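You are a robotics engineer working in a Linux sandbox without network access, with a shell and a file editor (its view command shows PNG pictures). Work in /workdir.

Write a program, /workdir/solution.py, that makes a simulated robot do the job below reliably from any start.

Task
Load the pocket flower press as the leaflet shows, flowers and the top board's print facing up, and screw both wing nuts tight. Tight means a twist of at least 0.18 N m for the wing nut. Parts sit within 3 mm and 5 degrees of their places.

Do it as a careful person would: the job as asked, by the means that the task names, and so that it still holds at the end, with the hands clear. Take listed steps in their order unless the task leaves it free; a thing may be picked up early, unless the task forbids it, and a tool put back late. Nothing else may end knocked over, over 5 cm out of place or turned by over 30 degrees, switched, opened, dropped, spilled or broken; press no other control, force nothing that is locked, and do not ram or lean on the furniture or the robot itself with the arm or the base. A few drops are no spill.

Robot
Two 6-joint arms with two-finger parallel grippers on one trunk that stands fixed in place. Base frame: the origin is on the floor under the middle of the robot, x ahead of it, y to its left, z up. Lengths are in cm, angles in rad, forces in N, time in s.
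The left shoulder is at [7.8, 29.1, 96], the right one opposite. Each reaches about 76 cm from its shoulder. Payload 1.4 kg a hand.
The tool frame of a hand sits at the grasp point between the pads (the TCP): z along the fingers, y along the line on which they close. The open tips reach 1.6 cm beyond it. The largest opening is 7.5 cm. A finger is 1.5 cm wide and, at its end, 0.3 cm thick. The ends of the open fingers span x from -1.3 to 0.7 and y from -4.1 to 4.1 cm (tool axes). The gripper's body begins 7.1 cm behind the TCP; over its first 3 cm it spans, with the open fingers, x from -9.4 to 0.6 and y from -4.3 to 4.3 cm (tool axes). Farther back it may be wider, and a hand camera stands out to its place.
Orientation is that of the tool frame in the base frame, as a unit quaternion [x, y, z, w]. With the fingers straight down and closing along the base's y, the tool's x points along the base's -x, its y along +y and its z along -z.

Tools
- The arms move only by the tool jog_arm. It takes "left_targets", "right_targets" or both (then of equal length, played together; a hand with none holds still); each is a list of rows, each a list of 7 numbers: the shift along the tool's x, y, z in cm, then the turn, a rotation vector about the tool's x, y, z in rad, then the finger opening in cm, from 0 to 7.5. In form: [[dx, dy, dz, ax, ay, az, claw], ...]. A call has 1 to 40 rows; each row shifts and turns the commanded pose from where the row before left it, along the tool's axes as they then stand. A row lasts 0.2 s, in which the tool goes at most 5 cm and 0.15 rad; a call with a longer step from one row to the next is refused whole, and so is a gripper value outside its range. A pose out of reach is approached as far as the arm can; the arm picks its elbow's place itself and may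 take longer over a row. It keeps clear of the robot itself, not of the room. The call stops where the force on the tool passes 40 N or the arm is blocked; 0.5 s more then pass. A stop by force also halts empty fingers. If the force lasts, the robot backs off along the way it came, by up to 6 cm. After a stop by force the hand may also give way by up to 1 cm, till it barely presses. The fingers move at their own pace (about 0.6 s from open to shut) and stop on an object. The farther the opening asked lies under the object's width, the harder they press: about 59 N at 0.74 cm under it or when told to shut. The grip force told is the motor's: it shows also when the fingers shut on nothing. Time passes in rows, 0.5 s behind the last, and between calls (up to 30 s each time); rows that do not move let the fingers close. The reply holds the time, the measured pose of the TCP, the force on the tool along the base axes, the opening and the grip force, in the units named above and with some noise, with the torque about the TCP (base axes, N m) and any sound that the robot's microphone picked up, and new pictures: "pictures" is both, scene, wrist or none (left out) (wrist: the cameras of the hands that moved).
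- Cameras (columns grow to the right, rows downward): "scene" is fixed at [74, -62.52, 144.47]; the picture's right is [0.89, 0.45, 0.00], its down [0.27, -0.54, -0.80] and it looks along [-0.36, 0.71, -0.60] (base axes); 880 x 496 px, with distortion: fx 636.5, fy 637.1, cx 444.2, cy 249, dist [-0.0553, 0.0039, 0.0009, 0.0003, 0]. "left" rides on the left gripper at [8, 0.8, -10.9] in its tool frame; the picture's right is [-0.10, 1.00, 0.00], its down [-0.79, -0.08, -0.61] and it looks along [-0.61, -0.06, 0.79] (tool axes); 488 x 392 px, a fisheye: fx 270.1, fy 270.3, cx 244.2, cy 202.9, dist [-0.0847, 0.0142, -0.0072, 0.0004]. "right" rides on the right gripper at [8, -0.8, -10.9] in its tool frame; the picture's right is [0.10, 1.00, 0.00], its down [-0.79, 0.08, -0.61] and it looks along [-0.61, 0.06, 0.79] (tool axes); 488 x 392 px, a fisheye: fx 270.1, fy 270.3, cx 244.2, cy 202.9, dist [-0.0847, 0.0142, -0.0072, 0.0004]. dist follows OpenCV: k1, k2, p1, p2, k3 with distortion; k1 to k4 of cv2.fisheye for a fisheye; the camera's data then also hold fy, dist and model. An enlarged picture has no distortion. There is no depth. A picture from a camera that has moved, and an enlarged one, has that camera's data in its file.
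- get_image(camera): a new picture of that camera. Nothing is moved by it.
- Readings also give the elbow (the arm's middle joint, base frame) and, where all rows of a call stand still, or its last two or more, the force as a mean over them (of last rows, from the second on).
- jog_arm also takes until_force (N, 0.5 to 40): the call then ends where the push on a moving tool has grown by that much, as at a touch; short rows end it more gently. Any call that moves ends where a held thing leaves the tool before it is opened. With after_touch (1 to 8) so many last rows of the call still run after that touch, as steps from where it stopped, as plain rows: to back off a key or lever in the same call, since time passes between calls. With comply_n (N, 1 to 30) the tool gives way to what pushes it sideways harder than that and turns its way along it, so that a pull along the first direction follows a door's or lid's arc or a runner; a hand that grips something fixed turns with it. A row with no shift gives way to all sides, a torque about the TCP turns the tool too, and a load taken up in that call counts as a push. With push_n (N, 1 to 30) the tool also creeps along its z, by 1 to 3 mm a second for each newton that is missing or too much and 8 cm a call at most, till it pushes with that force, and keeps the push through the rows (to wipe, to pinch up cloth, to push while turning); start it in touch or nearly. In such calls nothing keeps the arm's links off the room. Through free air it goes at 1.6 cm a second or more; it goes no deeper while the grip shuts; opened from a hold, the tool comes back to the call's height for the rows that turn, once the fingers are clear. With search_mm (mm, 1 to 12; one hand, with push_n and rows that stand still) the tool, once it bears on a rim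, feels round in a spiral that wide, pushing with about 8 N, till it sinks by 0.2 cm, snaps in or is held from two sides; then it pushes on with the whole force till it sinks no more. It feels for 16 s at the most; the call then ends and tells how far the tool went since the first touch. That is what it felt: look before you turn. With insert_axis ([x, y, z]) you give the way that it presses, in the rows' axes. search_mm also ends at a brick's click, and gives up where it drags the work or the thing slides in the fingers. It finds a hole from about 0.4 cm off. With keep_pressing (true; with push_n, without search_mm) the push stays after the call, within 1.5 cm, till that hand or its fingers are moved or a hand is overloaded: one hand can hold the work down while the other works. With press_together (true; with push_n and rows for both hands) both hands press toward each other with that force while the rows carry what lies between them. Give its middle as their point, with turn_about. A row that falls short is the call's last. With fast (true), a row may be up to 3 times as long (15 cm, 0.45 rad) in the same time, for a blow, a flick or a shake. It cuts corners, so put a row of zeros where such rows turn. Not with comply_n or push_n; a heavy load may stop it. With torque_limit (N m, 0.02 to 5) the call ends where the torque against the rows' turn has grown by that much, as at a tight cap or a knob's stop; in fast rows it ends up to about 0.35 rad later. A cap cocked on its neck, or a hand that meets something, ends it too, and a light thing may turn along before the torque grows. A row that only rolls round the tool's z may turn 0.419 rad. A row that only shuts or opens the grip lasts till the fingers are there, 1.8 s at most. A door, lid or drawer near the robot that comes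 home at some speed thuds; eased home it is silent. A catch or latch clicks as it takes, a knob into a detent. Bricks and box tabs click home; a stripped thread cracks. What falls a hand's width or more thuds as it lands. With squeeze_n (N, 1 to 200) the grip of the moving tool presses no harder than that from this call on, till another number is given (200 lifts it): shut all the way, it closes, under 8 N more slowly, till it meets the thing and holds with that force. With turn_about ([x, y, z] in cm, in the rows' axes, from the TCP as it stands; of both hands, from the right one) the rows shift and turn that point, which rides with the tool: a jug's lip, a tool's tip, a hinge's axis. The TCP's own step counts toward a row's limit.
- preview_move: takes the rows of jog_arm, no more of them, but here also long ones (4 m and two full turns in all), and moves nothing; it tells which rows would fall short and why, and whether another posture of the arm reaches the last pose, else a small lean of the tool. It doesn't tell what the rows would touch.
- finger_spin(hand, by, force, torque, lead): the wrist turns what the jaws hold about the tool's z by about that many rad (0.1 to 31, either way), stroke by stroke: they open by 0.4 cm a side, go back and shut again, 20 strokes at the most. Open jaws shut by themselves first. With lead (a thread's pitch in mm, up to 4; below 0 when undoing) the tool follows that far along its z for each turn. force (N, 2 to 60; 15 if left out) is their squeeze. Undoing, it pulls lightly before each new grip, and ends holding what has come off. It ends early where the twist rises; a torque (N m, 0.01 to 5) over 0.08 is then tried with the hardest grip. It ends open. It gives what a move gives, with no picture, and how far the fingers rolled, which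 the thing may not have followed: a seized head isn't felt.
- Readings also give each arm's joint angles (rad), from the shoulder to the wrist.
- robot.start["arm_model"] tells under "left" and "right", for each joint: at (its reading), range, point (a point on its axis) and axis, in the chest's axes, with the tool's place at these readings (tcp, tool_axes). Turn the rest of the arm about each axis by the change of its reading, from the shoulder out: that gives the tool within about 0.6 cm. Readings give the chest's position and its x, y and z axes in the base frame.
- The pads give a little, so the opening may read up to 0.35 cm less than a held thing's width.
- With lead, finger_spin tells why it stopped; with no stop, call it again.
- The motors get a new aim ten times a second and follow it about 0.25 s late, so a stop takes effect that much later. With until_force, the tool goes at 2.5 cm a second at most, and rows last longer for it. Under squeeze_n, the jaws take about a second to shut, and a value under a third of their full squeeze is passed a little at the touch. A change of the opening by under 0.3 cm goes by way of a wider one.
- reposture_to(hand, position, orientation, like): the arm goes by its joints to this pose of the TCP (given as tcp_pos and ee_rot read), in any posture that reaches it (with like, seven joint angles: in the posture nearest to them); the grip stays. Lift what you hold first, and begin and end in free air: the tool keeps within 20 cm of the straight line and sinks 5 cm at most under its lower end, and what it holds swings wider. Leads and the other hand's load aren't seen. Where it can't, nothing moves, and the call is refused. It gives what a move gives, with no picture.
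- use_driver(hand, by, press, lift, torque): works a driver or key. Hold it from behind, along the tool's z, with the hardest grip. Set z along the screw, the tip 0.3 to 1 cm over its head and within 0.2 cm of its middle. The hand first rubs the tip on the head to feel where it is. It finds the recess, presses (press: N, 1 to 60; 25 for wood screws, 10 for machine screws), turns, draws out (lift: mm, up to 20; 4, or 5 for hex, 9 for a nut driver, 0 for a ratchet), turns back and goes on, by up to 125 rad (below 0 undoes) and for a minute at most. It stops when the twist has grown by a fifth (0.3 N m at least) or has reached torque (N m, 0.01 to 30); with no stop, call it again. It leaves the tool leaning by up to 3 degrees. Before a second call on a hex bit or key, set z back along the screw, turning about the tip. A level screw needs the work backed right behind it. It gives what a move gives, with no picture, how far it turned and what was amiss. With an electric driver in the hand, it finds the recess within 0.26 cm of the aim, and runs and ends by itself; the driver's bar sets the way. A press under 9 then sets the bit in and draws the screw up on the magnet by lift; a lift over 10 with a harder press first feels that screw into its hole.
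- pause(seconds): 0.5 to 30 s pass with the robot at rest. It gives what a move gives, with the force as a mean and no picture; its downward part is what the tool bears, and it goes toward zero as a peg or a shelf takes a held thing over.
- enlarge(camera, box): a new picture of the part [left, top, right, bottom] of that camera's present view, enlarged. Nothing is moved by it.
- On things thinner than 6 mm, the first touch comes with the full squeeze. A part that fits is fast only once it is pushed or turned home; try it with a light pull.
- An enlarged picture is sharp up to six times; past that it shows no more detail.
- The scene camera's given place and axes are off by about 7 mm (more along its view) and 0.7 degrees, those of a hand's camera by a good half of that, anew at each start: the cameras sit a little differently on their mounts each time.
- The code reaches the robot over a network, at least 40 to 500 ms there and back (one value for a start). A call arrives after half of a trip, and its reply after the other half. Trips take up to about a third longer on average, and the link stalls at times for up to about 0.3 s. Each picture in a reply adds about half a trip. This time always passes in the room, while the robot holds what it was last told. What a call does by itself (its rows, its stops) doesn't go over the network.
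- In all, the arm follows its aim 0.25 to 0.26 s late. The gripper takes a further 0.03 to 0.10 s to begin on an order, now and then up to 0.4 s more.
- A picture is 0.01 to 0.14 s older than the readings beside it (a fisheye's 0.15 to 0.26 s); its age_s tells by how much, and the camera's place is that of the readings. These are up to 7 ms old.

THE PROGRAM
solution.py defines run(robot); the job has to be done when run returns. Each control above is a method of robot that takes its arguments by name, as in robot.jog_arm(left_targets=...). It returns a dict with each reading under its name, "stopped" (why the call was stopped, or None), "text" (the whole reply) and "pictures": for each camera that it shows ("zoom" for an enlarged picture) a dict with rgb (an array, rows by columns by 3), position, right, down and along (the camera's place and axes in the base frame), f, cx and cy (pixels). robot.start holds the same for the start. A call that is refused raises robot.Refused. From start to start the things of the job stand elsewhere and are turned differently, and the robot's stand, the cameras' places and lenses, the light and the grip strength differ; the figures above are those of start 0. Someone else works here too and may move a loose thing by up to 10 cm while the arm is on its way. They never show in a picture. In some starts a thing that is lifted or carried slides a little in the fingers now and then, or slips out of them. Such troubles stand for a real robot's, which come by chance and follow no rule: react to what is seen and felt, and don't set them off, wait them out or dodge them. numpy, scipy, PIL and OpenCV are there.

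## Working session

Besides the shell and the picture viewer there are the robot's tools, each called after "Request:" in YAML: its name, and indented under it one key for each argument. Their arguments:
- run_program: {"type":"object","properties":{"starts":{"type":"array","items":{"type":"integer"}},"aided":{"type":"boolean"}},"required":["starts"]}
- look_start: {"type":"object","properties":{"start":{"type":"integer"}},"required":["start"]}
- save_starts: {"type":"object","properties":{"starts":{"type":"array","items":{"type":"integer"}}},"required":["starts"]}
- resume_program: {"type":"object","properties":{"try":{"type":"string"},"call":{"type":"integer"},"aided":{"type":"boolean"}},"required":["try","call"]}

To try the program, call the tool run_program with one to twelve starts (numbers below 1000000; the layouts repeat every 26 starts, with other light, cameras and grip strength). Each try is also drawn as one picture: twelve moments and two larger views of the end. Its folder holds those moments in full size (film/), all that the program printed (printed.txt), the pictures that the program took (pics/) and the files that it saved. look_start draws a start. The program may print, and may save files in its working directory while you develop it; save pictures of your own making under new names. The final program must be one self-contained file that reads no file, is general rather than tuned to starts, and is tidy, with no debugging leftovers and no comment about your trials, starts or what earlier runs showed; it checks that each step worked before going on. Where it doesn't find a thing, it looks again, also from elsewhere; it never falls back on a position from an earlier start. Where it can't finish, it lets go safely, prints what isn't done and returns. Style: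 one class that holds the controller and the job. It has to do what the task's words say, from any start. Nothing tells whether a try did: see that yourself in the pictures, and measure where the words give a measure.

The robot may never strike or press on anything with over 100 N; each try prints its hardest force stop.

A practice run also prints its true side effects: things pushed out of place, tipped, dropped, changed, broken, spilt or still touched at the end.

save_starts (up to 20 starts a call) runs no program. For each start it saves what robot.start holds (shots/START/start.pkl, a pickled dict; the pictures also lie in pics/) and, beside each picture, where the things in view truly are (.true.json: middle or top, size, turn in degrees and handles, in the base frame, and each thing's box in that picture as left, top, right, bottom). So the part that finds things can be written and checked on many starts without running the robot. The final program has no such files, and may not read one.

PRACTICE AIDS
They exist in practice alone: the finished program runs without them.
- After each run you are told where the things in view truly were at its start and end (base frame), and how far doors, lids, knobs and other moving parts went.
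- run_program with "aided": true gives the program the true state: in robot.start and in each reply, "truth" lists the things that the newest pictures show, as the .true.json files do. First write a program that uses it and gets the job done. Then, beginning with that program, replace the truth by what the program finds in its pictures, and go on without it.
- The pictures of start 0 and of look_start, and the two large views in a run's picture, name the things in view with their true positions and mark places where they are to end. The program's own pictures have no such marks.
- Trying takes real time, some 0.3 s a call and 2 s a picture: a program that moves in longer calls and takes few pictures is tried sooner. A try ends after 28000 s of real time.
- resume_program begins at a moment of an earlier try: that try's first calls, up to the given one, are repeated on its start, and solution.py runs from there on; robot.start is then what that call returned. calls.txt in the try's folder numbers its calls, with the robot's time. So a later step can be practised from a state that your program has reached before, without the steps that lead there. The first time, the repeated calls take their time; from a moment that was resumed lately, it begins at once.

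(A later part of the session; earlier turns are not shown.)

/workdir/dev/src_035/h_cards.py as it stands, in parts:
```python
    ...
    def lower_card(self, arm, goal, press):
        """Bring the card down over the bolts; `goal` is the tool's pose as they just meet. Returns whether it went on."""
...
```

Request:
run_program:
  starts: [85,93,96,98,99,100,102,105,1001,1003,1010,1014]
  aided: true

```text
start 85: the program ran to its end; ended at 1546 s after 642 calls; force stops 0; side effects: none; picture: runs/035_start85/film.png
truly, at the start (base frame, cm): pocket press base middle [46.2, 3.9, 78.9], turned -48.0 degrees; fern blotter middle [63.6, -4.9, 77.8], turned -49.0 degrees; vent card middle [47.0, 16.2, 77.8], turned -54.0 degrees; daisy blotter middle [34.1, 31.2, 77.8], turned -50.0 degrees; vent card middle [39.4, -4.3, 77.8], turned -49.0 degrees; top board middle [42.2, 39.7, 78.1], turned -42.0 degrees; thick washer middle [53.5, -15.5, 78.0], turned -61.0 degrees; thick washer middle [56.2, -20.5, 78.0], turned -61.0 degrees; wing nut middle [57.3, -13.4, 77.7], turned -61.0 degrees; wing nut middle [60.1, -18.3, 77.7], turned -61.0 degrees; paper cup middle [30.9, 49.4, 80.5], turned 135.0 degrees; drying rest middle [34.1, 31.2, 76.8], turned -50.0 degrees; drying rest middle [42.2, 39.7, 76.8], turned -42.0 degrees; petal card middle [44.2, 51.2, 76.1], turned 133.0 degrees; waxed sheet middle [26.9, 24.0, 76.0], turned 135.0 degrees; ruled pad middle [3.3, 56.9, 76.2], turned 138.0 degrees
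truly, at the end (base frame, cm): pocket press base middle [45.9, 4.0, 78.9], turned -62.0 degrees; fern blotter middle [45.9, 3.9, 78.4], turned -61.0 degrees; vent card middle [45.9, 3.9, 78.8], turned -61.0 degrees; daisy blotter middle [45.9, 3.9, 79.2], turned -61.0 degrees; vent card middle [45.8, 3.9, 79.6], turned -61.0 degrees; top board middle [45.8, 4.1, 80.3], turned -61.0 degrees; thick washer middle [42.8, 9.9, 81.0], turned -45.0 degrees; thick washer middle [49.1, -1.8, 81.0], turned -46.0 degrees; wing nut middle [49.0, -1.8, 82.1], turned 54.0 degrees; wing nut middle [42.7, 9.8, 82.1], turned -8.0 degrees; paper cup middle [30.9, 49.4, 80.5], turned 135.0 degrees; drying rest middle [34.1, 31.2, 76.8], turned -50.0 degrees; drying rest middle [42.2, 39.7, 76.8], turned -42.0 degrees; waxed sheet middle [26.9, 24.0, 76.0], turned 135.0 degrees; petal card middle [44.2, 51.2, 76.1], turned 133.0 degrees; drying rest middle [47.0, 16.2, 76.8], turned -54.0 degrees
DONE  cpu 102 calls 642 clock 1545

start 93: the program ran to its end; ended at 1265 s after 590 calls; force stops 0; side effects: none; picture: runs/035_start93/film.png
truly, at the start (base frame, cm): pocket press base middle [44.3, 6.4, 78.9], turned -37.0 degrees; fern blotter middle [63.4, 1.2, 77.8], turned -47.0 degrees; vent card middle [52.0, 15.3, 77.8], turned -34.0 degrees; daisy blotter middle [36.5, 28.9, 77.8], turned -40.0 degrees; vent card middle [31.9, 2.3, 77.8], turned -57.0 degrees; top board middle [46.1, 35.7, 78.1], turned -48.0 degrees; thick washer middle [48.8, -12.5, 78.0], turned -35.0 degrees; thick washer middle [53.3, -15.7, 78.0], turned -35.0 degrees; wing nut middle [51.3, -8.9, 77.7], turned -35.0 degrees; wing nut middle [55.9, -12.1, 77.7], turned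 -35.0 degrees; waxed sheet middle [26.9, 24.0, 76.0], turned 135.0 degrees; drying rest middle [36.5, 28.9, 76.8], turned -40.0 degrees; drying rest middle [52.0, 15.3, 76.8], turned -34.0 degrees; peg board middle [52.3, -12.3, 77.0], turned -35.0 degrees; drying rest middle [46.1, 35.7, 76.8], turned -48.0 degrees; drying rest middle [63.4, 1.2, 76.8], turned -47.0 degrees
truly, at the end (base frame, cm): pocket press base middle [44.1, 7.2, 78.9], turned -49.0 degrees; fern blotter middle [44.2, 7.2, 78.4], turned -49.0 degrees; vent card middle [44.2, 7.2, 79.6], turned -49.0 degrees; daisy blotter middle [44.1, 7.2, 79.2], turned -49.0 degrees; vent card middle [44.2, 7.2, 78.8], turned -49.0 degrees; top board middle [44.1, 7.3, 80.3], turned -48.0 degrees; thick washer middle [39.8, 12.2, 81.0], turned -21.0 degrees; thick washer middle [48.5, 2.3, 81.0], turned -24.0 degrees; wing nut middle [48.5, 2.3, 82.1], turned 65.0 degrees; wing nut middle [39.8, 12.2, 82.1], turned -11.0 degrees; paper cup middle [30.9, 49.4, 80.5], turned 135.0 degrees; drying rest middle [36.5, 28.9, 76.8], turned -40.0 degrees; waxed sheet middle [26.9, 24.0, 76.0], turned 135.0 degrees; drying rest middle [46.1, 35.7, 76.8], turned -48.0 degrees; petal card middle [44.2, 51.2, 76.1], turned 133.0 degrees; rose petal middle [51.8, 55.8, 76.1], turned 135.0 degrees
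DONE  cpu 53 calls 590 clock 1265

start 96: the program ran to its end; ended at 1250 s after 601 calls; force stops 0; side effects: none; picture: runs/035_start96/film.png
truly, at the start (base frame, cm): pocket press base middle [41.7, 1.9, 78.9], turned -46.0 degrees; fern blotter middle [58.7, -8.9, 77.8], turned -37.0 degrees; vent card middle [46.3, 10.1, 77.8], turned -45.0 degrees; daisy blotter middle [32.9, 29.0, 77.8], turned -32.0 degrees; vent card middle [26.6, 0.9, 77.8], turned -57.0 degrees; top board middle [40.6, 34.5, 78.1], turned -46.0 degrees; thick washer middle [49.3, -18.7, 78.0], turned -52.0 degrees; thick washer middle [52.7, -23.1, 78.0], turned -52.0 degrees; wing nut middle [52.8, -16.0, 77.7], turned -52.0 degrees; wing nut middle [56.2, -20.5, 77.7], turned -52.0 degrees; drying rest middle [26.6, 0.9, 76.8], turned -57.0 degrees; waxed sheet middle [23.3, 20.5, 76.0], turned 135.0 degrees; drying rest middle [46.3, 10.1, 76.8], turned -45.0 degrees; drying rest middle [32.9, 29.0, 76.8], turned -32.0 degrees; drying rest middle [40.6, 34.5, 76.8], turned -46.0 degrees; paper cup middle [27.4, 45.8, 80.5], turned 135.0 degrees
truly, at the end (base frame, cm): pocket press base middle [41.5, 1.3, 78.9], turned -62.0 degrees; fern blotter middle [41.5, 1.3, 78.4], turned -61.0 degrees; vent card middle [41.5, 1.3, 78.8], turned -62.0 degrees; daisy blotter middle [41.5, 1.2, 79.2], turned -61.0 degrees; vent card middle [41.5, 1.3, 79.6], turned -61.0 degrees; top board middle [41.4, 1.4, 80.3], turned -61.0 degrees; thick washer middle [38.3, 7.2, 81.0], turned -31.0 degrees; thick washer middle [44.7, -4.4, 81.0], turned -46.0 degrees; wing nut middle [44.6, -4.5, 82.1], turned 99.0 degrees; wing nut middle [38.4, 7.1, 82.1],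 turned 0.0 degrees; paper cup middle [27.4, 45.8, 80.5], turned 135.0 degrees; drying rest middle [32.9, 29.0, 76.8], turned -32.0 degrees; drying rest middle [40.6, 34.5, 76.8], turned -46.0 degrees; petal card middle [40.7, 47.7, 76.1], turned 133.0 degrees; waxed sheet middle [23.3, 20.5, 76.0], turned 135.0 degrees; rose petal middle [48.3, 52.3, 76.1], turned 135.0 degrees
DONE  cpu 54 calls 601 clock 1250

start 98: the program ran to its end; ended at 1198 s after 554 calls; force stops 0; side effects: none; picture: runs/035_start98/film.png
truly, at the start (base frame, cm): pocket press base middle [42.5, 2.0, 78.9], turned -49.0 degrees; fern blotter middle [61.6, -10.4, 77.8], turned -85.0 degrees; vent card middle [46.9, 9.7, 77.8], turned -43.0 degrees; daisy blotter middle [32.9, 27.7, 77.8], turned -63.0 degrees; vent card middle [31.6, -5.7, 77.8], turned -37.0 degrees; top board middle [40.2, 34.3, 78.1], turned -49.0 degrees; thick washer middle [43.9, -15.1, 78.0], turned -55.0 degrees; thick washer middle [47.1, -19.6, 78.0], turned -55.0 degrees; wing nut middle [47.5, -12.5, 77.7], turned -55.0 degrees; wing nut middle [50.7, -17.1, 77.7], turned -55.0 degrees; waxed sheet middle [23.3, 20.5, 76.0], turned 135.0 degrees; drying rest middle [32.9, 27.7, 76.8], turned -63.0 degrees; drying rest middle [46.9, 9.7, 76.8], turned -43.0 degrees; peg board middle [47.3, -16.1, 77.0], turned -55.0 degrees; drying rest middle [40.2, 34.3, 76.8], turned -49.0 degrees; paper cup middle [27.4, 45.8, 80.5], turned 135.0 degrees
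truly, at the end (base frame, cm): pocket press base middle [41.7, 2.1, 78.9], turned -63.0 degrees; fern blotter middle [41.7, 2.1, 78.4], turned -63.0 degrees; vent card middle [41.7, 2.1, 78.8], turned -63.0 degrees; daisy blotter middle [41.7, 2.0, 79.2], turned -63.0 degrees; vent card middle [41.7, 2.0, 79.6], turned -63.0 degrees; top board middle [41.6, 2.1, 80.3], turned -62.0 degrees; thick washer middle [44.6, -3.8, 81.0], turned -44.0 degrees; thick washer middle [38.6, 7.9, 81.0], turned -28.0 degrees; wing nut middle [38.7, 7.9, 82.1], turned -5.0 degrees; wing nut middle [44.7, -3.8, 82.1], turned 103.0 degrees; paper cup middle [27.4, 45.8, 80.5], turned 135.0 degrees; drying rest middle [32.9, 27.7, 76.8], turned -63.0 degrees; drying rest middle [40.2, 34.3, 76.8], turned -49.0 degrees; petal card middle [40.7, 47.7, 76.1], turned 133.0 degrees; waxed sheet middle [23.3, 20.5, 76.0], turned 135.0 degrees; rose petal middle [48.3, 52.3, 76.1], turned 135.0 degrees
DONE  cpu 53 calls 554 clock 1198

start 99: the program ran to its end; ended at 1225 s after 535 calls; force stops 0; side effects: none; picture: runs/035_start99/film.png
truly, at the start (base frame, cm): pocket press base middle [40.6, 4.3, 78.9], turned -44.0 degrees; fern blotter middle [57.2, -5.1, 77.8], turned -28.0 degrees; vent card middle [47.1, 11.2, 77.8], turned -50.0 degrees; daisy blotter middle [31.7, 30.4, 77.8], turned -45.0 degrees; vent card middle [30.9, -2.6, 77.8], turned -36.0 degrees; top board middle [41.1, 34.5, 78.1], turned -47.0 degrees; thick washer middle [45.0, -17.4, 78.0], turned -37.0 degrees; thick washer middle [49.5, -20.8, 78.0], turned -37.0 degrees; wing nut middle [47.6, -13.9, 77.7], turned -37.0 degrees; wing nut middle [52.1, -17.2, 77.7],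 turned -37.0 degrees; paper cup middle [27.4, 45.8, 80.5], turned 135.0 degrees; petal card middle [40.7, 47.7, 76.1], turned 133.0 degrees; drying rest middle [31.7, 30.4, 76.8], turned -45.0 degrees; drying rest middle [41.1, 34.5, 76.8], turned -47.0 degrees; grass seed head middle [45.6, 56.1, 76.1], turned 135.0 degrees; waxed sheet middle [23.3, 20.5, 76.0], turned 135.0 degrees
truly, at the end (base frame, cm): pocket press base middle [39.6, 3.7, 78.9], turned -64.0 degrees; fern blotter middle [39.6, 3.7, 78.4], turned -64.0 degrees; vent card middle [39.5, 3.6, 78.8], turned -64.0 degrees; daisy blotter middle [39.5, 3.7, 79.2], turned -64.0 degrees; vent card middle [39.6, 3.7, 79.6], turned -64.0 degrees; top board middle [39.6, 3.6, 80.3], turned -63.0 degrees; thick washer middle [36.6, 9.7, 81.0], turned -11.0 degrees; thick washer middle [42.5, -2.2, 81.0], turned -30.0 degrees; wing nut middle [36.6, 9.6, 82.1], turned 0.0 degrees; wing nut middle [42.5, -2.2, 82.1], turned 91.0 degrees; paper cup middle [27.4, 45.8, 80.5], turned 135.0 degrees; drying rest middle [31.7, 30.3, 76.8], turned -45.0 degrees; drying rest middle [41.1, 34.5, 76.8], turned -47.0 degrees; petal card middle [40.7, 47.7, 76.1], turned 133.0 degrees; waxed sheet middle [23.3, 20.5, 76.0], turned 135.0 degrees; rose petal middle [48.3, 52.3, 76.1], turned 135.0 degrees
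DONE  cpu 92 calls 535 clock 1225

start 100: the program ran to its end; ended at 1145 s after 523 calls; force stops 0; side effects: none; picture: runs/035_start100/film.png
truly, at the start (base frame, cm): pocket press base middle [41.1, 2.6, 78.9], turned -35.0 degrees; fern blotter middle [57.5, -12.0, 77.8], turned -34.0 degrees; vent card middle [51.2, 9.9, 77.8], turned -48.0 degrees; daisy blotter middle [38.0, 22.8, 77.8], turned -36.0 degrees; vent card middle [31.8, -4.2, 77.8], turned -58.0 degrees; top board middle [45.4, 28.9, 78.1], turned -40.0 degrees; thick washer middle [45.7, -17.7, 78.0], turned -49.0 degrees; thick washer middle [49.4, -21.9, 78.0], turned -49.0 degrees; wing nut middle [49.1, -14.8, 77.7], turned -49.0 degrees; wing nut middle [52.7, -19.1, 77.7], turned -49.0 degrees; waxed sheet middle [26.9, 17.0, 76.0], turned 135.0 degrees; drying rest middle [38.0, 22.8, 76.8], turned -36.0 degrees; drying rest middle [31.8, -4.2, 76.8], turned -58.0 degrees; drying rest middle [51.2, 9.9, 76.8], turned -48.0 degrees; drying rest middle [45.4, 28.9, 76.8], turned -40.0 degrees; paper cup middle [30.9, 42.3, 80.5], turned 135.0 degrees
truly, at the end (base frame, cm): pocket press base middle [41.4, 3.3, 78.9], turned -55.0 degrees; fern blotter middle [41.5, 3.2, 78.4], turned -55.0 degrees; vent card middle [41.5, 3.3, 78.8], turned -55.0 degrees; daisy blotter middle [41.5, 3.2, 79.2], turned -56.0 degrees; vent card middle [41.5, 3.2, 79.6], turned -56.0 degrees; top board middle [41.4, 3.4, 80.3], turned -54.0 degrees; thick washer middle [45.2, -2.1, 81.0], turned -49.0 degrees; thick washer middle [37.6, 8.8, 81.0], turned -28.0 degrees; wing nut middle [37.7, 8.7, 82.1], turned -3.0 degrees; wing nut middle [45.2, -2.1, 82.1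], turned 103.0 degrees; paper cup middle [30.9, 42.3, 80.5], turned 135.0 degrees; petal card middle [44.2, 44.2, 76.1], turned 133.0 degrees; drying rest middle [38.0, 22.8, 76.8], turned -36.0 degrees; drying rest middle [45.4, 28.9, 76.8], turned -40.0 degrees; waxed sheet middle [26.9, 17.0, 76.0], turned 135.0 degrees; rose petal middle [51.8, 48.7, 76.1], turned 135.0 degrees
DONE  cpu 46 calls 523 clock 1145

start 102: the program ran to its end; ended at 1140 s after 512 calls; force stops 0; side effects: none; picture: runs/035_start102/film.png
truly, at the start (base frame, cm): pocket press base middle [41.9, 0.9, 78.9], turned 137.0 degrees; fern blotter middle [63.1, -11.9, 77.8], turned -48.0 degrees; vent card middle [49.5, 6.0, 77.8], turned -42.0 degrees; daisy blotter middle [37.1, 22.9, 77.8], turned -29.0 degrees; vent card middle [30.7, -3.8, 77.8], turned -50.0 degrees; top board middle [41.7, 33.1, 78.1], turned -48.0 degrees; thick washer middle [46.6, -15.6, 78.0], turned -54.0 degrees; thick washer middle [49.9, -20.1, 78.0], turned -54.0 degrees; wing nut middle [50.2, -13.0, 77.7], turned -54.0 degrees; wing nut middle [53.5, -17.5, 77.7], turned -54.0 degrees; paper cup middle [30.9, 42.3, 80.5], turned 135.0 degrees; petal card middle [44.2, 44.2, 76.1], turned 133.0 degrees; drying rest middle [41.7, 33.1, 76.8], turned -48.0 degrees; drying rest middle [37.1, 22.9, 76.8], turned -29.0 degrees; grass seed head middle [49.1, 52.6, 76.1], turned 135.0 degrees; flower stalk middle [32.6, 69.1, 76.8], turned 135.0 degrees
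truly, at the end (base frame, cm): pocket press base middle [40.8, 0.1, 78.9], turned 125.0 degrees; fern blotter middle [40.8, 0.1, 78.4], turned -55.0 degrees; vent card middle [40.8, 0.2, 78.8], turned -55.0 degrees; daisy blotter middle [40.7, 0.2, 79.2], turned -55.0 degrees; vent card middle [40.9, 0.1, 79.6], turned -55.0 degrees; top board middle [40.8, 0.1, 80.3], turned -54.0 degrees; thick washer middle [44.6, -5.2, 81.0], turned -47.0 degrees; thick washer middle [37.0, 5.5, 81.0], turned -33.0 degrees; wing nut middle [44.7, -5.3, 82.1], turned 112.0 degrees; wing nut middle [37.0, 5.5, 82.1], turned 10.0 degrees; paper cup middle [30.9, 42.3, 80.5], turned 135.0 degrees; drying rest middle [41.7, 33.1, 76.8], turned -48.0 degrees; drying rest middle [37.1, 22.9, 76.8], turned -29.0 degrees; petal card middle [44.2, 44.2, 76.1], turned 133.0 degrees; waxed sheet middle [26.9, 17.0, 76.0], turned 135.0 degrees; rose petal middle [51.8, 48.7, 76.1], turned 135.0 degrees
DONE  cpu 47 calls 512 clock 1140

start 105: the program ran to its end; ended at 210 s after 71 calls; force stops 0; side effects: none; picture: runs/035_start105/film.png
truly, at the start (base frame, cm): pocket press base middle [40.7, 2.8, 78.9], turned -37.0 degrees; fern blotter middle [69.6, -7.4, 77.8], turned -51.0 degrees; vent card middle [49.8, 11.2, 77.8], turned -46.0 degrees; daisy blotter middle [35.1, 23.2, 77.8], turned -50.0 degrees; vent card middle [36.6, -11.2, 77.8], turned -38.0 degrees; top board middle [42.4, 30.8, 78.1], turned -38.0 degrees; thick washer middle [50.5, -23.6, 78.0], turned -24.0 degrees; thick washer middle [55.6, -25.9, 78.0], turned -24.0 degrees; wing nut middle [52.3, -19.6, 77.7], turned -24.0 degrees; wing nut middle [57.4, -21.9, 77.7],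 turned -24.0 degrees; paper cup middle [30.9, 42.3, 80.5], turned 135.0 degrees; petal card middle [44.2, 44.2, 76.1], turned 133.0 degrees; drying rest middle [42.4, 30.8, 76.8], turned -38.0 degrees; drying rest middle [35.1, 23.2, 76.8], turned -50.0 degrees; grass seed head middle [49.1, 52.6, 76.1], turned 135.0 degrees; flower stalk middle [32.6, 69.1, 76.8], turned 135.0 degrees
truly, at the end (base frame, cm): pocket press base middle [40.7, 2.8, 78.9], turned -37.0 degrees; fern blotter middle [69.6, -7.4, 77.8], turned -51.0 degrees; vent card middle [49.8, 11.2, 77.8], turned -46.0 degrees; daisy blotter middle [35.1, 23.2, 77.8], turned -50.0 degrees; vent card middle [36.6, -11.2, 77.8], turned -38.0 degrees; top board middle [42.4, 30.8, 78.1], turned -38.0 degrees; thick washer middle [50.5, -23.6, 78.0], turned -24.0 degrees; thick washer middle [55.6, -25.9, 78.0], turned -24.0 degrees; wing nut middle [52.3, -19.6, 77.7], turned -24.0 degrees; wing nut middle [57.4, -21.9, 77.7], turned -24.0 degrees; paper cup middle [30.9, 42.3, 80.5], turned 135.0 degrees; drying rest middle [35.1, 23.2, 76.8], turned -50.0 degrees; drying rest middle [42.4, 30.8, 76.8], turned -38.0 degrees; petal card middle [44.2, 44.2, 76.1], turned 133.0 degrees; waxed sheet middle [26.9, 17.0, 76.0], turned 135.0 degrees; grass seed head middle [49.1, 52.6, 76.1], turned 135.0 degrees
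UNFINISHED laying the fern the fern was not found 69  cpu 88 calls 71 clock 210

start 1001: the program ran to its end; ended at 280 s after 145 calls; force stops 0; side effects: none; picture: runs/035_start1001/film.png
truly, at the start (base frame, cm): pocket press base middle [41.4, 4.4, 78.9], turned -47.0 degrees; fern blotter middle [63.3, -11.8, 77.8], turned -50.0 degrees; vent card middle [48.8, 8.7, 77.8], turned -43.0 degrees; daisy blotter middle [37.3, 22.1, 77.8], turned -45.0 degrees; vent card middle [32.3, -0.6, 77.8], turned -51.0 degrees; top board middle [42.5, 31.0, 78.1], turned -49.0 degrees; thick washer middle [46.2, -17.4, 78.0], turned -49.0 degrees; thick washer middle [49.9, -21.6, 78.0], turned -49.0 degrees; wing nut middle [49.6, -14.5, 77.7], turned -49.0 degrees; wing nut middle [53.2, -18.7, 77.7], turned -49.0 degrees; waxed sheet middle [26.9, 17.0, 76.0], turned 135.0 degrees; peg board middle [49.7, -18.1, 77.0], turned -49.0 degrees; drying rest middle [37.3, 22.1, 76.8], turned -45.0 degrees; drying rest middle [48.8, 8.7, 76.8], turned -43.0 degrees; drying rest middle [42.5, 31.0, 76.8], turned -49.0 degrees; drying rest middle [63.3, -11.8, 76.8], turned -50.0 degrees
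truly, at the end (base frame, cm): pocket press base middle [41.4, 4.4, 78.9], turned -46.0 degrees; fern blotter middle [63.3, -11.8, 77.8], turned -50.0 degrees; vent card middle [48.8, 8.7, 77.8], turned -43.0 degrees; daisy blotter middle [37.3, 22.1, 77.8], turned -45.0 degrees; vent card middle [32.3, -0.6, 77.8], turned -51.0 degrees; top board middle [42.5, 31.0, 78.1], turned -49.0 degrees; thick washer middle [45.8, -13.4, 76.7], turned -52.0 degrees; thick washer middle [36.7, 9.1, 78.4], turned -16.0 degrees; wing nut middle [48.0, -10.9, 77.1], turned -49.0 degrees; wing nut middle [53.1, -18.9, 77.7], turned -48.0 degrees; paper cup middle [30.9, 42.3, 80.5], turned 135.0 degrees; peg board middle [49.6, -18.3, 77.0], turned -48.0 degrees; drying rest middle [42.5, 31.0, 76.8], turned -49.0 degrees; drying rest middle [63.3, -11.8, 76.8], turned -50.0 degrees; petal card middle [44.2, 44.2, 76.1], turned 133.0 degrees; drying rest middle [37.3, 22.1, 76.8], turned -45.0 degrees
drop washer (48.86 -21.68 81.75 | -0.8 1.2 -3.0) ['[ 46.2 -17.4  78. ] t0 y-49.0', '[ 49.8 -21.6  78. ] t0 y-48.0']
  found [('washer', [48.9, -21.8, 77.7]), ('washer', [45.2, -17.6, 77.8]), ('nut', [48.5, -14.6, 77.0]), ('nut', [52.4, -18.8, 76.8])]
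  retaken True
  threaded True
drop nut (48.48 -14.28 80.97 | 1.3 -0.2 131.5) ['[ 49.4 -14.6  77.7] t0 y-49.0', '[ 53.1 -18.8  77.7] t0 y-48.0']
  found [('washer', [45.2, -17.7, 77.9]), ('nut', [48.5, -14.7, 77.0]), ('nut', [52.4, -18.9, 77.0])]
drop washer (45.09 -13.45 82.69 | -1.1 0.6 1.4) ['[ 45.8 -13.5  76.7] t30 y-50.0', '[36.7  9.1 78.4] t0 y-16.0']
  found [('washer', [45.5, -13.1, 74.1]), ('nut', [52.5, -18.9, 76.9]), ('nut', [48.6, -14.7, 76.9])]
  retaken False
drop nut (47.43 -11.12 82.25 | 1.3 -0.1 131.7) ['[ 48.  -10.9  77.1] t22 y-49.0', '[ 53.1 -18.9  77.7] t0 y-48.0']
  found [('washer', [45.2, -13.4, 74.8]), ('nut', [52.4, -19.0, 77.0])]
cpu 39 calls 145 clock 279

start 1003: the program ran to its end; ended at 374 s after 186 calls; force stops 0; side effects: none; picture: runs/035_start1003/film.png
truly, at the start (base frame, cm): pocket press base middle [44.3, 6.4, 78.9], turned -37.0 degrees; fern blotter middle [63.4, 1.2, 77.8], turned -47.0 degrees; vent card middle [52.0, 15.3, 77.8], turned -34.0 degrees; daisy blotter middle [36.5, 28.9, 77.8], turned -40.0 degrees; vent card middle [31.9, 2.3, 77.8], turned -57.0 degrees; top board middle [46.1, 35.7, 78.1], turned -48.0 degrees; thick washer middle [48.8, -12.5, 78.0], turned -35.0 degrees; thick washer middle [53.3, -15.7, 78.0], turned -35.0 degrees; wing nut middle [51.3, -8.9, 77.7], turned -35.0 degrees; wing nut middle [55.9, -12.1, 77.7], turned -35.0 degrees; waxed sheet middle [26.9, 24.0, 76.0], turned 135.0 degrees; drying rest middle [31.9, 2.3, 76.8], turned -57.0 degrees; drying rest middle [36.5, 28.9, 76.8], turned -40.0 degrees; drying rest middle [52.0, 15.3, 76.8], turned -34.0 degrees; drying rest middle [46.1, 35.7, 76.8], turned -48.0 degrees; paper cup middle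 [30.9, 49.4, 80.5], turned 135.0 degrees
truly, at the end (base frame, cm): pocket press base middle [44.3, 6.4, 78.9], turned -36.0 degrees; fern blotter middle [63.4, 1.2, 77.8], turned -47.0 degrees; vent card middle [52.0, 15.3, 77.8], turned -34.0 degrees; daisy blotter middle [36.5, 28.9, 77.8], turned -40.0 degrees; vent card middle [31.9, 2.3, 77.8], turned -57.0 degrees; top board middle [46.1, 35.7, 78.1], turned -48.0 degrees; thick washer middle [38.9, 10.3, 78.4], turned -9.0 degrees; thick washer middle [53.8, -15.2, 77.7], turned -40.0 degrees; wing nut middle [50.4, -3.9, 76.9], turned -37.0 degrees; wing nut middle [55.5, -12.2, 77.7], turned -35.0 degrees; paper cup middle [30.9, 49.4, 80.5], turned 135.0 degrees; peg board middle [52.0, -12.4, 77.0], turned -35.0 degrees; drying rest middle [36.5, 28.9, 76.8], turned -40.0 degrees; waxed sheet middle [26.9, 24.0, 76.0], turned 135.0 degrees; drying rest middle [63.4, 1.2, 76.8], turned -47.0 degrees; drying rest middle [46.1, 35.7, 76.8], turned -48.0 degrees
drop washer (54.02 -15.74 81.77 | -0.3 0.4 -1.5) ['[ 48.7 -12.4  78. ] t0 y-35.0', '[ 54.1 -15.1  77.7] t49 y-41.0']
  found [('washer', [49.1, -12.5, 77.8]), ('nut', [51.7, -8.9, 77.1]), ('nut', [56.3, -12.2, 77.1])]
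  retaken True
  threaded True
drop nut (56.20 -12.22 81.16 | 0.6 -0.5 144.3) ['[51.1 -8.9 77.7] t0 y-36.0', '[ 55.6 -12.2  77.7] t0 y-35.0']
  found [('nut', [56.2, -12.4, 77.2]), ('nut', [51.7, -9.1, 77.1])]
drop nut (51.02 -3.82 83.23 | 0.6 -0.5 143.5) ['[50.4 -3.9 76.9] t0 y-37.0', '[ 55.5 -12.2  77.7] t0 y-35.0']
  found [('nut', [56.3, -12.4, 77.1])]
cpu 74 calls 186 clock 374

start 1010: the program ran to its end; ended at 279 s after 156 calls; force stops 0; side effects: none; picture: runs/035_start1010/film.png
truly, at the start (base frame, cm): pocket press base middle [41.1, 2.6, 78.9], turned -35.0 degrees; fern blotter middle [57.5, -12.0, 77.8], turned -34.0 degrees; vent card middle [51.2, 9.9, 77.8], turned -48.0 degrees; daisy blotter middle [38.0, 22.8, 77.8], turned -36.0 degrees; vent card middle [31.8, -4.2, 77.8], turned -58.0 degrees; top board middle [45.4, 28.9, 78.1], turned -40.0 degrees; thick washer middle [45.7, -17.7, 78.0], turned -49.0 degrees; thick washer middle [49.4, -21.9, 78.0], turned -49.0 degrees; wing nut middle [49.1, -14.8, 77.7], turned -49.0 degrees; wing nut middle [52.7, -19.1, 77.7], turned -49.0 degrees; paper cup middle [30.9, 42.3, 80.5], turned 135.0 degrees; petal card middle [44.2, 44.2, 76.1], turned 133.0 degrees; drying rest middle [45.4, 28.9, 76.8], turned -40.0 degrees; drying rest middle [38.0, 22.8, 76.8], turned -36.0 degrees; grass seed head middle [49.1, 52.6, 76.1], turned 135.0 degrees; flower stalk middle [32.6, 69.1, 76.8], turned 135.0 degrees
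truly, at the end (base frame, cm): pocket press base middle [41.1, 2.5, 78.9], turned -36.0 degrees; fern blotter middle [57.5, -12.0, 77.8], turned -34.0 degrees; vent card middle [51.2, 9.9, 77.8], turned -48.0 degrees; daisy blotter middle [38.0, 22.8, 77.8], turned -36.0 degrees; vent card middle [31.8, -4.2, 77.8], turned -58.0 degrees; top board middle [45.4, 28.9, 78.1], turned -40.0 degrees; thick washer middle [46.4, -1.3, 78.4], turned -34.0 degrees; thick washer middle [35.7, 6.3, 78.4], turned -17.0 degrees; wing nut middle [48.7, -12.9, 77.7], turned -49.0 degrees; wing nut middle [52.7, -19.1, 77.7], turned -48.0 degrees; paper cup middle [30.9, 42.3, 80.5], turned 135.0 degrees; peg board middle [49.2, -18.5, 77.0], turned -49.0 degrees; drying rest middle [57.5, -12.0, 76.8], turned -34.0 degrees; petal card middle [44.2, 44.2, 76.1], turned 133.0 degrees; drying rest middle [38.0, 22.8, 76.8], turned -36.0 degrees; drying rest middle [45.4, 28.9, 76.8], turned -40.0 degrees
drop washer (49.20 -21.84 81.63 | -0.7 0.6 1.1) ['[ 45.7 -17.7  78. ] t0 y-49.0', '[ 49.4 -22.   78. ] t0 y-59.0']
  found [('washer', [45.4, -17.9, 77.8]), ('washer', [49.1, -22.1, 77.7]), ('nut', [48.8, -14.9, 77.0]), ('nut', [52.6, -19.2, 76.7])]
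  retaken True
  threaded True
drop nut (48.80 -14.70 81.12 | 1.1 -0.1 131.1) ['[ 48.9 -14.9  77.7] t0 y-49.0', '[ 52.6 -19.1  77.7] t0 y-48.0']
  found [('washer', [45.5, -17.9, 77.8]), ('nut', [48.8, -14.9, 77.0]), ('nut', [52.6, -19.2, 76.9])]
drop washer (45.65 -15.35 82.48 | -0.8 0.8 0.2) ['[ 45.8 -15.5  77. ] t0 y-50.0', '[35.7  6.3 78.4] t0 y-17.0']
  found [('washer', [45.8, -15.4, 76.9]), ('nut', [52.9, -19.0, 76.9]), ('nut', [49.1, -14.8, 76.9]), ('nut', [55.4, -5.2, 76.7])]
  retaken True
  threaded True
drop nut (48.53 -12.85 81.94 | 1.4 -0.2 130.7) ['[ 48.7 -12.9  77.7] t0 y-49.0', '[ 52.7 -19.1  77.7] t0 y-48.0']
  found [('nut', [52.8, -19.3, 76.9]), ('nut', [48.6, -12.9, 77.0])]
cpu 38 calls 156 clock 279

start 1014: the program ran to its end; ended at 397 s after 204 calls; force stops 0; side effects: none; picture: runs/035_start1014/film.png
truly, at the start (base frame, cm): pocket press base middle [43.3, 8.3, 78.9], turned -52.0 degrees; fern blotter middle [62.3, -2.9, 77.8], turned -16.0 degrees; vent card middle [46.7, 17.7, 77.8], turned -45.0 degrees; daisy blotter middle [31.7, 37.3, 77.8], turned -48.0 degrees; vent card middle [32.8, 0.4, 77.8], turned -57.0 degrees; top board middle [39.1, 42.6, 78.1], turned -37.0 degrees; thick washer middle [45.5, -10.2, 78.0], turned -30.0 degrees; thick washer middle [50.3, -13.0, 78.0], turned -30.0 degrees; wing nut middle [47.7, -6.4, 77.7], turned -30.0 degrees; wing nut middle [52.5, -9.2, 77.7], turned -30.0 degrees; waxed sheet middle [23.3, 27.6, 76.0], turned 135.0 degrees; drying rest middle [46.7, 17.7, 76.8], turned -45.0 degrees; peg board middle [49.0, -9.7, 77.0], turned -30.0 degrees; drying rest middle [31.7, 37.3, 76.8], turned -48.0 degrees; drying rest middle [39.1, 42.6, 76.8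], turned -37.0 degrees; drying rest middle [62.3, -2.9, 76.8], turned -16.0 degrees
truly, at the end (base frame, cm): pocket press base middle [43.3, 8.3, 78.9], turned -52.0 degrees; fern blotter middle [62.3, -2.9, 77.8], turned -16.0 degrees; vent card middle [46.7, 17.7, 77.8], turned -45.0 degrees; daisy blotter middle [31.7, 37.3, 77.8], turned -48.0 degrees; vent card middle [32.8, 0.4, 77.8], turned -57.0 degrees; top board middle [39.1, 42.6, 78.1], turned -37.0 degrees; thick washer middle [46.0, -2.5, 76.6], turned -35.0 degrees; thick washer middle [39.3, 13.4, 78.4], turned 1.0 degrees; wing nut middle [47.6, -0.7, 76.9], turned -3.0 degrees; wing nut middle [52.4, -9.2, 77.7], turned -30.0 degrees; drying rest middle [31.7, 37.3, 76.8], turned -48.0 degrees; peg board middle [48.9, -9.7, 77.0], turned -30.0 degrees; drying rest middle [39.1, 42.6, 76.8], turned -37.0 degrees; paper cup middle [27.4, 52.9, 80.5], turned 135.0 degrees; waxed sheet middle [23.3, 27.6, 76.0], turned 135.0 degrees; drying rest middle [62.3, -2.9, 76.8], turned -16.0 degrees
drop washer (45.75 -9.08 81.80 | -0.6 0.9 2.7) ['[ 45.3 -10.2  78.2] t17 y-31.0', '[ 50.3 -13.   78. ] t0 y-30.0']
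  found [('washer', [50.7, -11.9, 77.8]), ('washer', [45.4, -9.5, 78.3]), ('nut', [52.8, -8.0, 77.0]), ('nut', [47.8, -5.3, 77.0])]
  retaken True
  threaded True
drop nut (47.94 -5.16 81.28 | 0.8 -0.1 151.6) ['[47.7 -6.3 77.7] t0 y-30.0', '[52.5 -9.2 77.7] t0 y-31.0']
  found [('washer', [45.6, -9.3, 77.8]), ('nut', [47.8, -5.3, 77.1]), ('nut', [52.8, -8.0, 77.0]), ('nut', [57.1, 5.0, 76.2])]
drop washer (46.79 -1.63 84.10 | -0.6 0.6 -0.7) ['[46.2 -2.5 76.7] t26 y-32.0', '[39.3 13.4 78.4] t0 y1.0']
  not found
drop nut (47.47 0.18 83.26 | 1.8 -0.6 152.4) ['[47.6 -0.7 76.9] t0 y-3.0', '[52.4 -9.2 77.7] t0 y-30.0']
  found [('nut', [52.8, -7.9, 77.1]), ('nut', [47.6, 0.4, 76.3])]
cpu 88 calls 204 clock 397
```

```bash
cd /workdir; cat runs/035_start105/log.txt | cut -c1-200; ls runs/035_start105/pics | tr '\n' ' '; for k in 85 93 96 98 99 100 102; do echo $k $(grep -c "lower_card.*False" runs/035_start$k/log.txt) $(grep -c "see_part<" runs/035_start$k/log.txt) $(grep "thread_part" runs/035_start$k/log.txt | cut -d' ' -f1,2) $(grep "CP" runs/035_start$k/log.txt | cut -d' ' -f1,3 | tr ' \n' ': '); done
```

```text
0 CP s0 t0 wall0
20 calibrate<3 left -> True q 0.69 0.75 0.74 (42.75 2.72 78.20 | 0.0 -0.0 -36.5) [ 0.16  0.06 -0.37 -4.15  1.1   0.2 ] 
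38 calibrate<21 right -> True q 0.74 0.75 0.71 (41.18 0.94 78.20 | 0.0 -0.0 -39.2) [-2.59  0.51  0.24  2.64  1.34  1.17] 
39 CP s1 t91 wall161
000_left.json 000_left.png 000_right.json 000_right.png 000_scene.json 000_scene.png 004_left.json 004_left.png 006_zoom.json 006_zoom.png 007_zoom.json 007_zoom.png 010_zoom.json 010_zoom.png 013_zoom.json 013_zoom.png 015_zoom.json 015_zoom.png 018_zoom.json 018_zoom.png 020_zoom.json 020_zoom.png 023_zoom.json 023_zoom.png 025_zoom.json 025_zoom.png 030_zoom.json 030_zoom.png 031_zoom.json 031_zoom.png 033_zoom.json 033_zoom.png 036_zoom.json 036_zoom.png 038_zoom.json 038_zoom.png 041_zoom.json 041_zoom.png 043_zoom.json 043_zoom.png 046_zoom.json 046_zoom.png 048_zoom.json 048_zoom.png 052_left.json 052_left.png 055_left.json 055_left.png 058_left.json 058_left.png 061_left.json 061_left.png 064_left.json 064_left.png 067_left.json 067_left.png 069_left.json 069_left.png 072_left.json 072_left.png 074_left.json 074_left.png 077_left.json 077_left.png 079_left.json 079_left.png 082_left.json 082_left.png 084_left.json 084_left.png 087_left.json 087_left.png 089_left.json 089_left.png 85 2 20 217 thread_part<208 299 thread_part<236 327 thread_part<314 478 thread_part<464 0:s0 39:s1 76:s2 106:s3 150:s4 170:s5 192:s6 192:s7 222:s8 304:s9 332:s10 454:s11 483:s12 611:s13 638:s14 640:end
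93 0 10 173 thread_part<167 197 thread_part<187 249 thread_part<212 433 thread_part<420 0:s0 39:s1 71:s2 91:s3 111:s4 130:s5 155:s6 155:s7 178:s8 202:s9 254:s10 407:s11 438:s12 548:s13 586:s14 588:end
96 3 20 263 thread_part<196 294 thread_part<286 325 thread_part<310 462 thread_part<452 0:s0 39:s1 73:s2 101:s3 120:s4 140:s5 180:s6 180:s7 268:s8 299:s9 330:s10 438:s11 467:s12 570:s13 597:s14 599:end
98 1 14 188 thread_part<168 233 thread_part<207 263 thread_part<248 393 thread_part<379 0:s0 39:s1 77:s2 97:s3 118:s4 137:s5 156:s6 156:s7 193:s8 238:s9 268:s10 370:s11 398:s12 523:s13 550:s14 552:end
99 0 10 202 thread_part<183 226 thread_part<220 254 thread_part<241 386 thread_part<371 0:s0 39:s1 67:s2 89:s3 130:s4 147:s5 170:s6 170:s7 207:s8 231:s9 259:s10 360:s11 391:s12 498:s13 531:s14 533:end
100 0 10 157 thread_part<150 190 thread_part<174 224 thread_part<209 361 thread_part<346 0:s0 39:s1 58:s2 80:s3 99:s4 116:s5 136:s6 136:s7 162:s8 195:s9 229:s10 336:s11 366:s12 482:s13 519:s14 521:end
102 1 10 179 thread_part<159 210 thread_part<198 235 thread_part<226 371 thread_part<356 0:s0 39:s1 63:s2 86:s3 102:s4 120:s5 146:s6 146:s7 184:s8 215:s9 240:s10 343:s11 376:s12 479:s13 508:s14 510:end
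```

```bash
cd /workdir/runs/035_start105/pics; python - <<'EOF'
import cv2,numpy as np
ims=[cv2.imread(f'{n}_left.png') for n in ('004','052','055','058','067','072')]
cv2.imwrite('/workdir/dev/a.png',np.vstack([np.hstack(ims[:3]),np.hstack(ims[3:])]))
EOF
cd /workdir; sed -n '/CP s8/,/CP s9/p' runs/035_start85/log.txt | cut -c1-150; sed -n '/CP s7/,/CP s8/p' runs/035_start96/log.txt | cut -c1-150
```

```text
222 CP s8 t526 wall768
225 find_press<223 right -> rec q 0.78 (45.40 4.20 78.20 | 0.0 -0.0 -48.3)
227 sight_part<226 right washer -> (52.74 -14.72 78.07 | -0.4 0.9 -1.7) q 0.93 
234 sight_part<233 right washer -> (52.74 -14.71 78.13 | -0.5 1.0 -3.9) q 0.90 
236 take_part<225 right washer -> True q 0.93 0.90 2.05 p24
238 see_part<237 right -> rec q 0.87 [-0.1 -1.3 18.0]
238 bare_tip<238 rec -1 -> [41.01  9.13 81.8 ] q 0.73 0.89 [-0.2 -1.3 18.0]
243 see_part<242 right -> rec q 0.79 [3.6 -0.4 0.2]
245 see_part<244 right -> rec q 0.89 [4.5 -0.6 13.4]
245 bare_tip<245 rec -1 -> [41.01  9.14 81.83] q 0.72 0.88 [4.5 -0.6 13.4]
251 see_part<250 right -> rec q 0.78 [4.2 -0.8 -0.3]
253 see_part<252 right -> rec q 0.88 [5.3 -1.1 14.2]
253 bare_tip<253 rec -1 -> [41.05  9.15 81.8 ] q 0.73 0.88 [5.0 -0.9 14.1]
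262 see_part<261 right -> rec q 0.80 [2.5 -0.6 -0.3]
264 see_part<263 right -> rec q 0.88 [4.8 -0.8 14.8]
264 bare_tip<264 rec -1 -> [41.05  9.25 81.77] q 0.72 0.87 [4.1 -1.3 14.8]
270 see_part<269 right -> rec q 0.80 [3.4 0.5 0.0]
272 see_part<271 right -> rec q 0.87 [3.9 0.4 13.9]
272 bare_tip<272 rec -1 -> [41.12  9.18 81.77] q 0.73 0.86 [3.9 1.4 13.9]
276 see_part<275 right -> rec q 0.78 [5.1 -0.7 -0.2]
278 see_part<277 right -> rec q 0.84 [3.0 -0.7 10.0]
278 bare_tip<278 rec -1 -> [41.11  9.28 81.76] q 0.69 0.91 [2.4 -1.5 9.9]
288 see_part<287 right -> rec q 0.76 [4.0 -1.0 0.5]
290 see_part<289 right -> rec q 0.88 [5.4 -1.2 13.3]
290 bare_tip<290 rec -1 -> [41.    9.25 81.81] q 0.71 0.88 [6.2 -1.8 13.3]
299 see_part<298 right -> rec q 0.85 [-0.9 -0.8 -7.2]
299 thread_part<236 right -1 -> True q 0.71 0.88 0.85 
303 find_press<301 right -> rec q 0.73 (45.39 4.24 78.20 | 0.0 -0.0 -48.3)
304 part_is_on<303 right washer -1 -> True q 0.84 
304 CP s9 t664 wall1004
180 CP s7 t345 wall497
183 find_press<181 right -> rec q 0.80 (41.57 2.66 78.20 | 0.0 -0.0 -46.2)
185 search_parts<183 right washer -> None q [('washer', array([ 53.04, -22.53,  77.97]), 1.85), ('washer', array([ 49.54, -18.11,  77.94]), 1.8), ('nu
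187 sight_part<186 right washer -> (53.10 -22.16 77.99 | -0.6 0.7 -2.5) q 0.90 
194 sight_part<193 right washer -> (53.09 -22.12 77.97 | -0.7 0.9 -3.1) q 0.90 
196 take_part<185 right washer -> True q 0.90 0.90 1.94 p18
198 see_part<197 right -> rec q 0.88 [0.8 -2.2 19.9]
198 bare_tip<198 rec 1 -> [46.36 -2.03 81.8 ] q 0.68 0.93 [-1.5 -1.6 19.9]
208 see_part<207 right -> rec q 0.87 [2.3 -0.2 -1.4]
210 see_part<209 right -> rec q 0.91 [2.3 -0.3 13.0]
210 bare_tip<210 rec 1 -> [46.29 -1.92 81.67] q 0.73 0.95 [2.2 -1.6 13.0]
220 see_part<219 right -> rec q 0.88 [3.7 -0.8 -0.1]
222 see_part<221 right -> rec q 0.92 [5.1 -0.9 14.4]
222 bare_tip<222 rec 1 -> [46.38 -1.95 81.66] q 0.68 0.96 [4.6 -0.1 14.4]
229 see_part<228 right -> rec q 0.88 [2.1 0.1 -0.3]
231 see_part<230 right -> rec q 0.92 [4.1 0.1 13.2]
231 bare_tip<231 rec 1 -> [46.36 -1.91 81.63] q 0.70 0.96 [4.0 -0.3 13.2]
237 see_part<236 right -> rec q 0.90 [3.2 0.9 0.4]
239 see_part<238 right -> rec q 0.87 [4.3 1.0 13.0]
239 bare_tip<239 rec 1 -> [46.31 -1.91 81.68] q 0.72 0.96 [4.7 0.7 13.0]
243 see_part<242 right -> rec q 0.89 [3.5 -0.2 0.0]
245 see_part<244 right -> rec q 0.89 [6.3 -0.2 14.9]
245 bare_tip<245 rec 1 -> [46.35 -1.93 81.68] q 0.70 0.96 [6.1 0.2 14.9]
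251 see_part<250 right -> rec q 0.88 [2.1 -0.8 -0.3]
253 see_part<252 right -> rec q 0.90 [3.0 -0.8 12.6]
253 bare_tip<253 rec 1 -> [46.35 -1.87 81.65] q 0.70 0.96 [2.7 -1.2 12.6]
263 see_part<262 right -> rec q 0.80 [-0.1 -0.2 -8.3]
263 thread_part<196 right 1 -> True q 0.70 0.96 0.80 
267 find_press<265 right -> rec q 0.76 (41.74 2.58 78.20 | 0.0 -0.0 -46.2)
268 part_is_on<267 right washer 1 -> True q 0.85 
268 CP s8 t478 wall711
```

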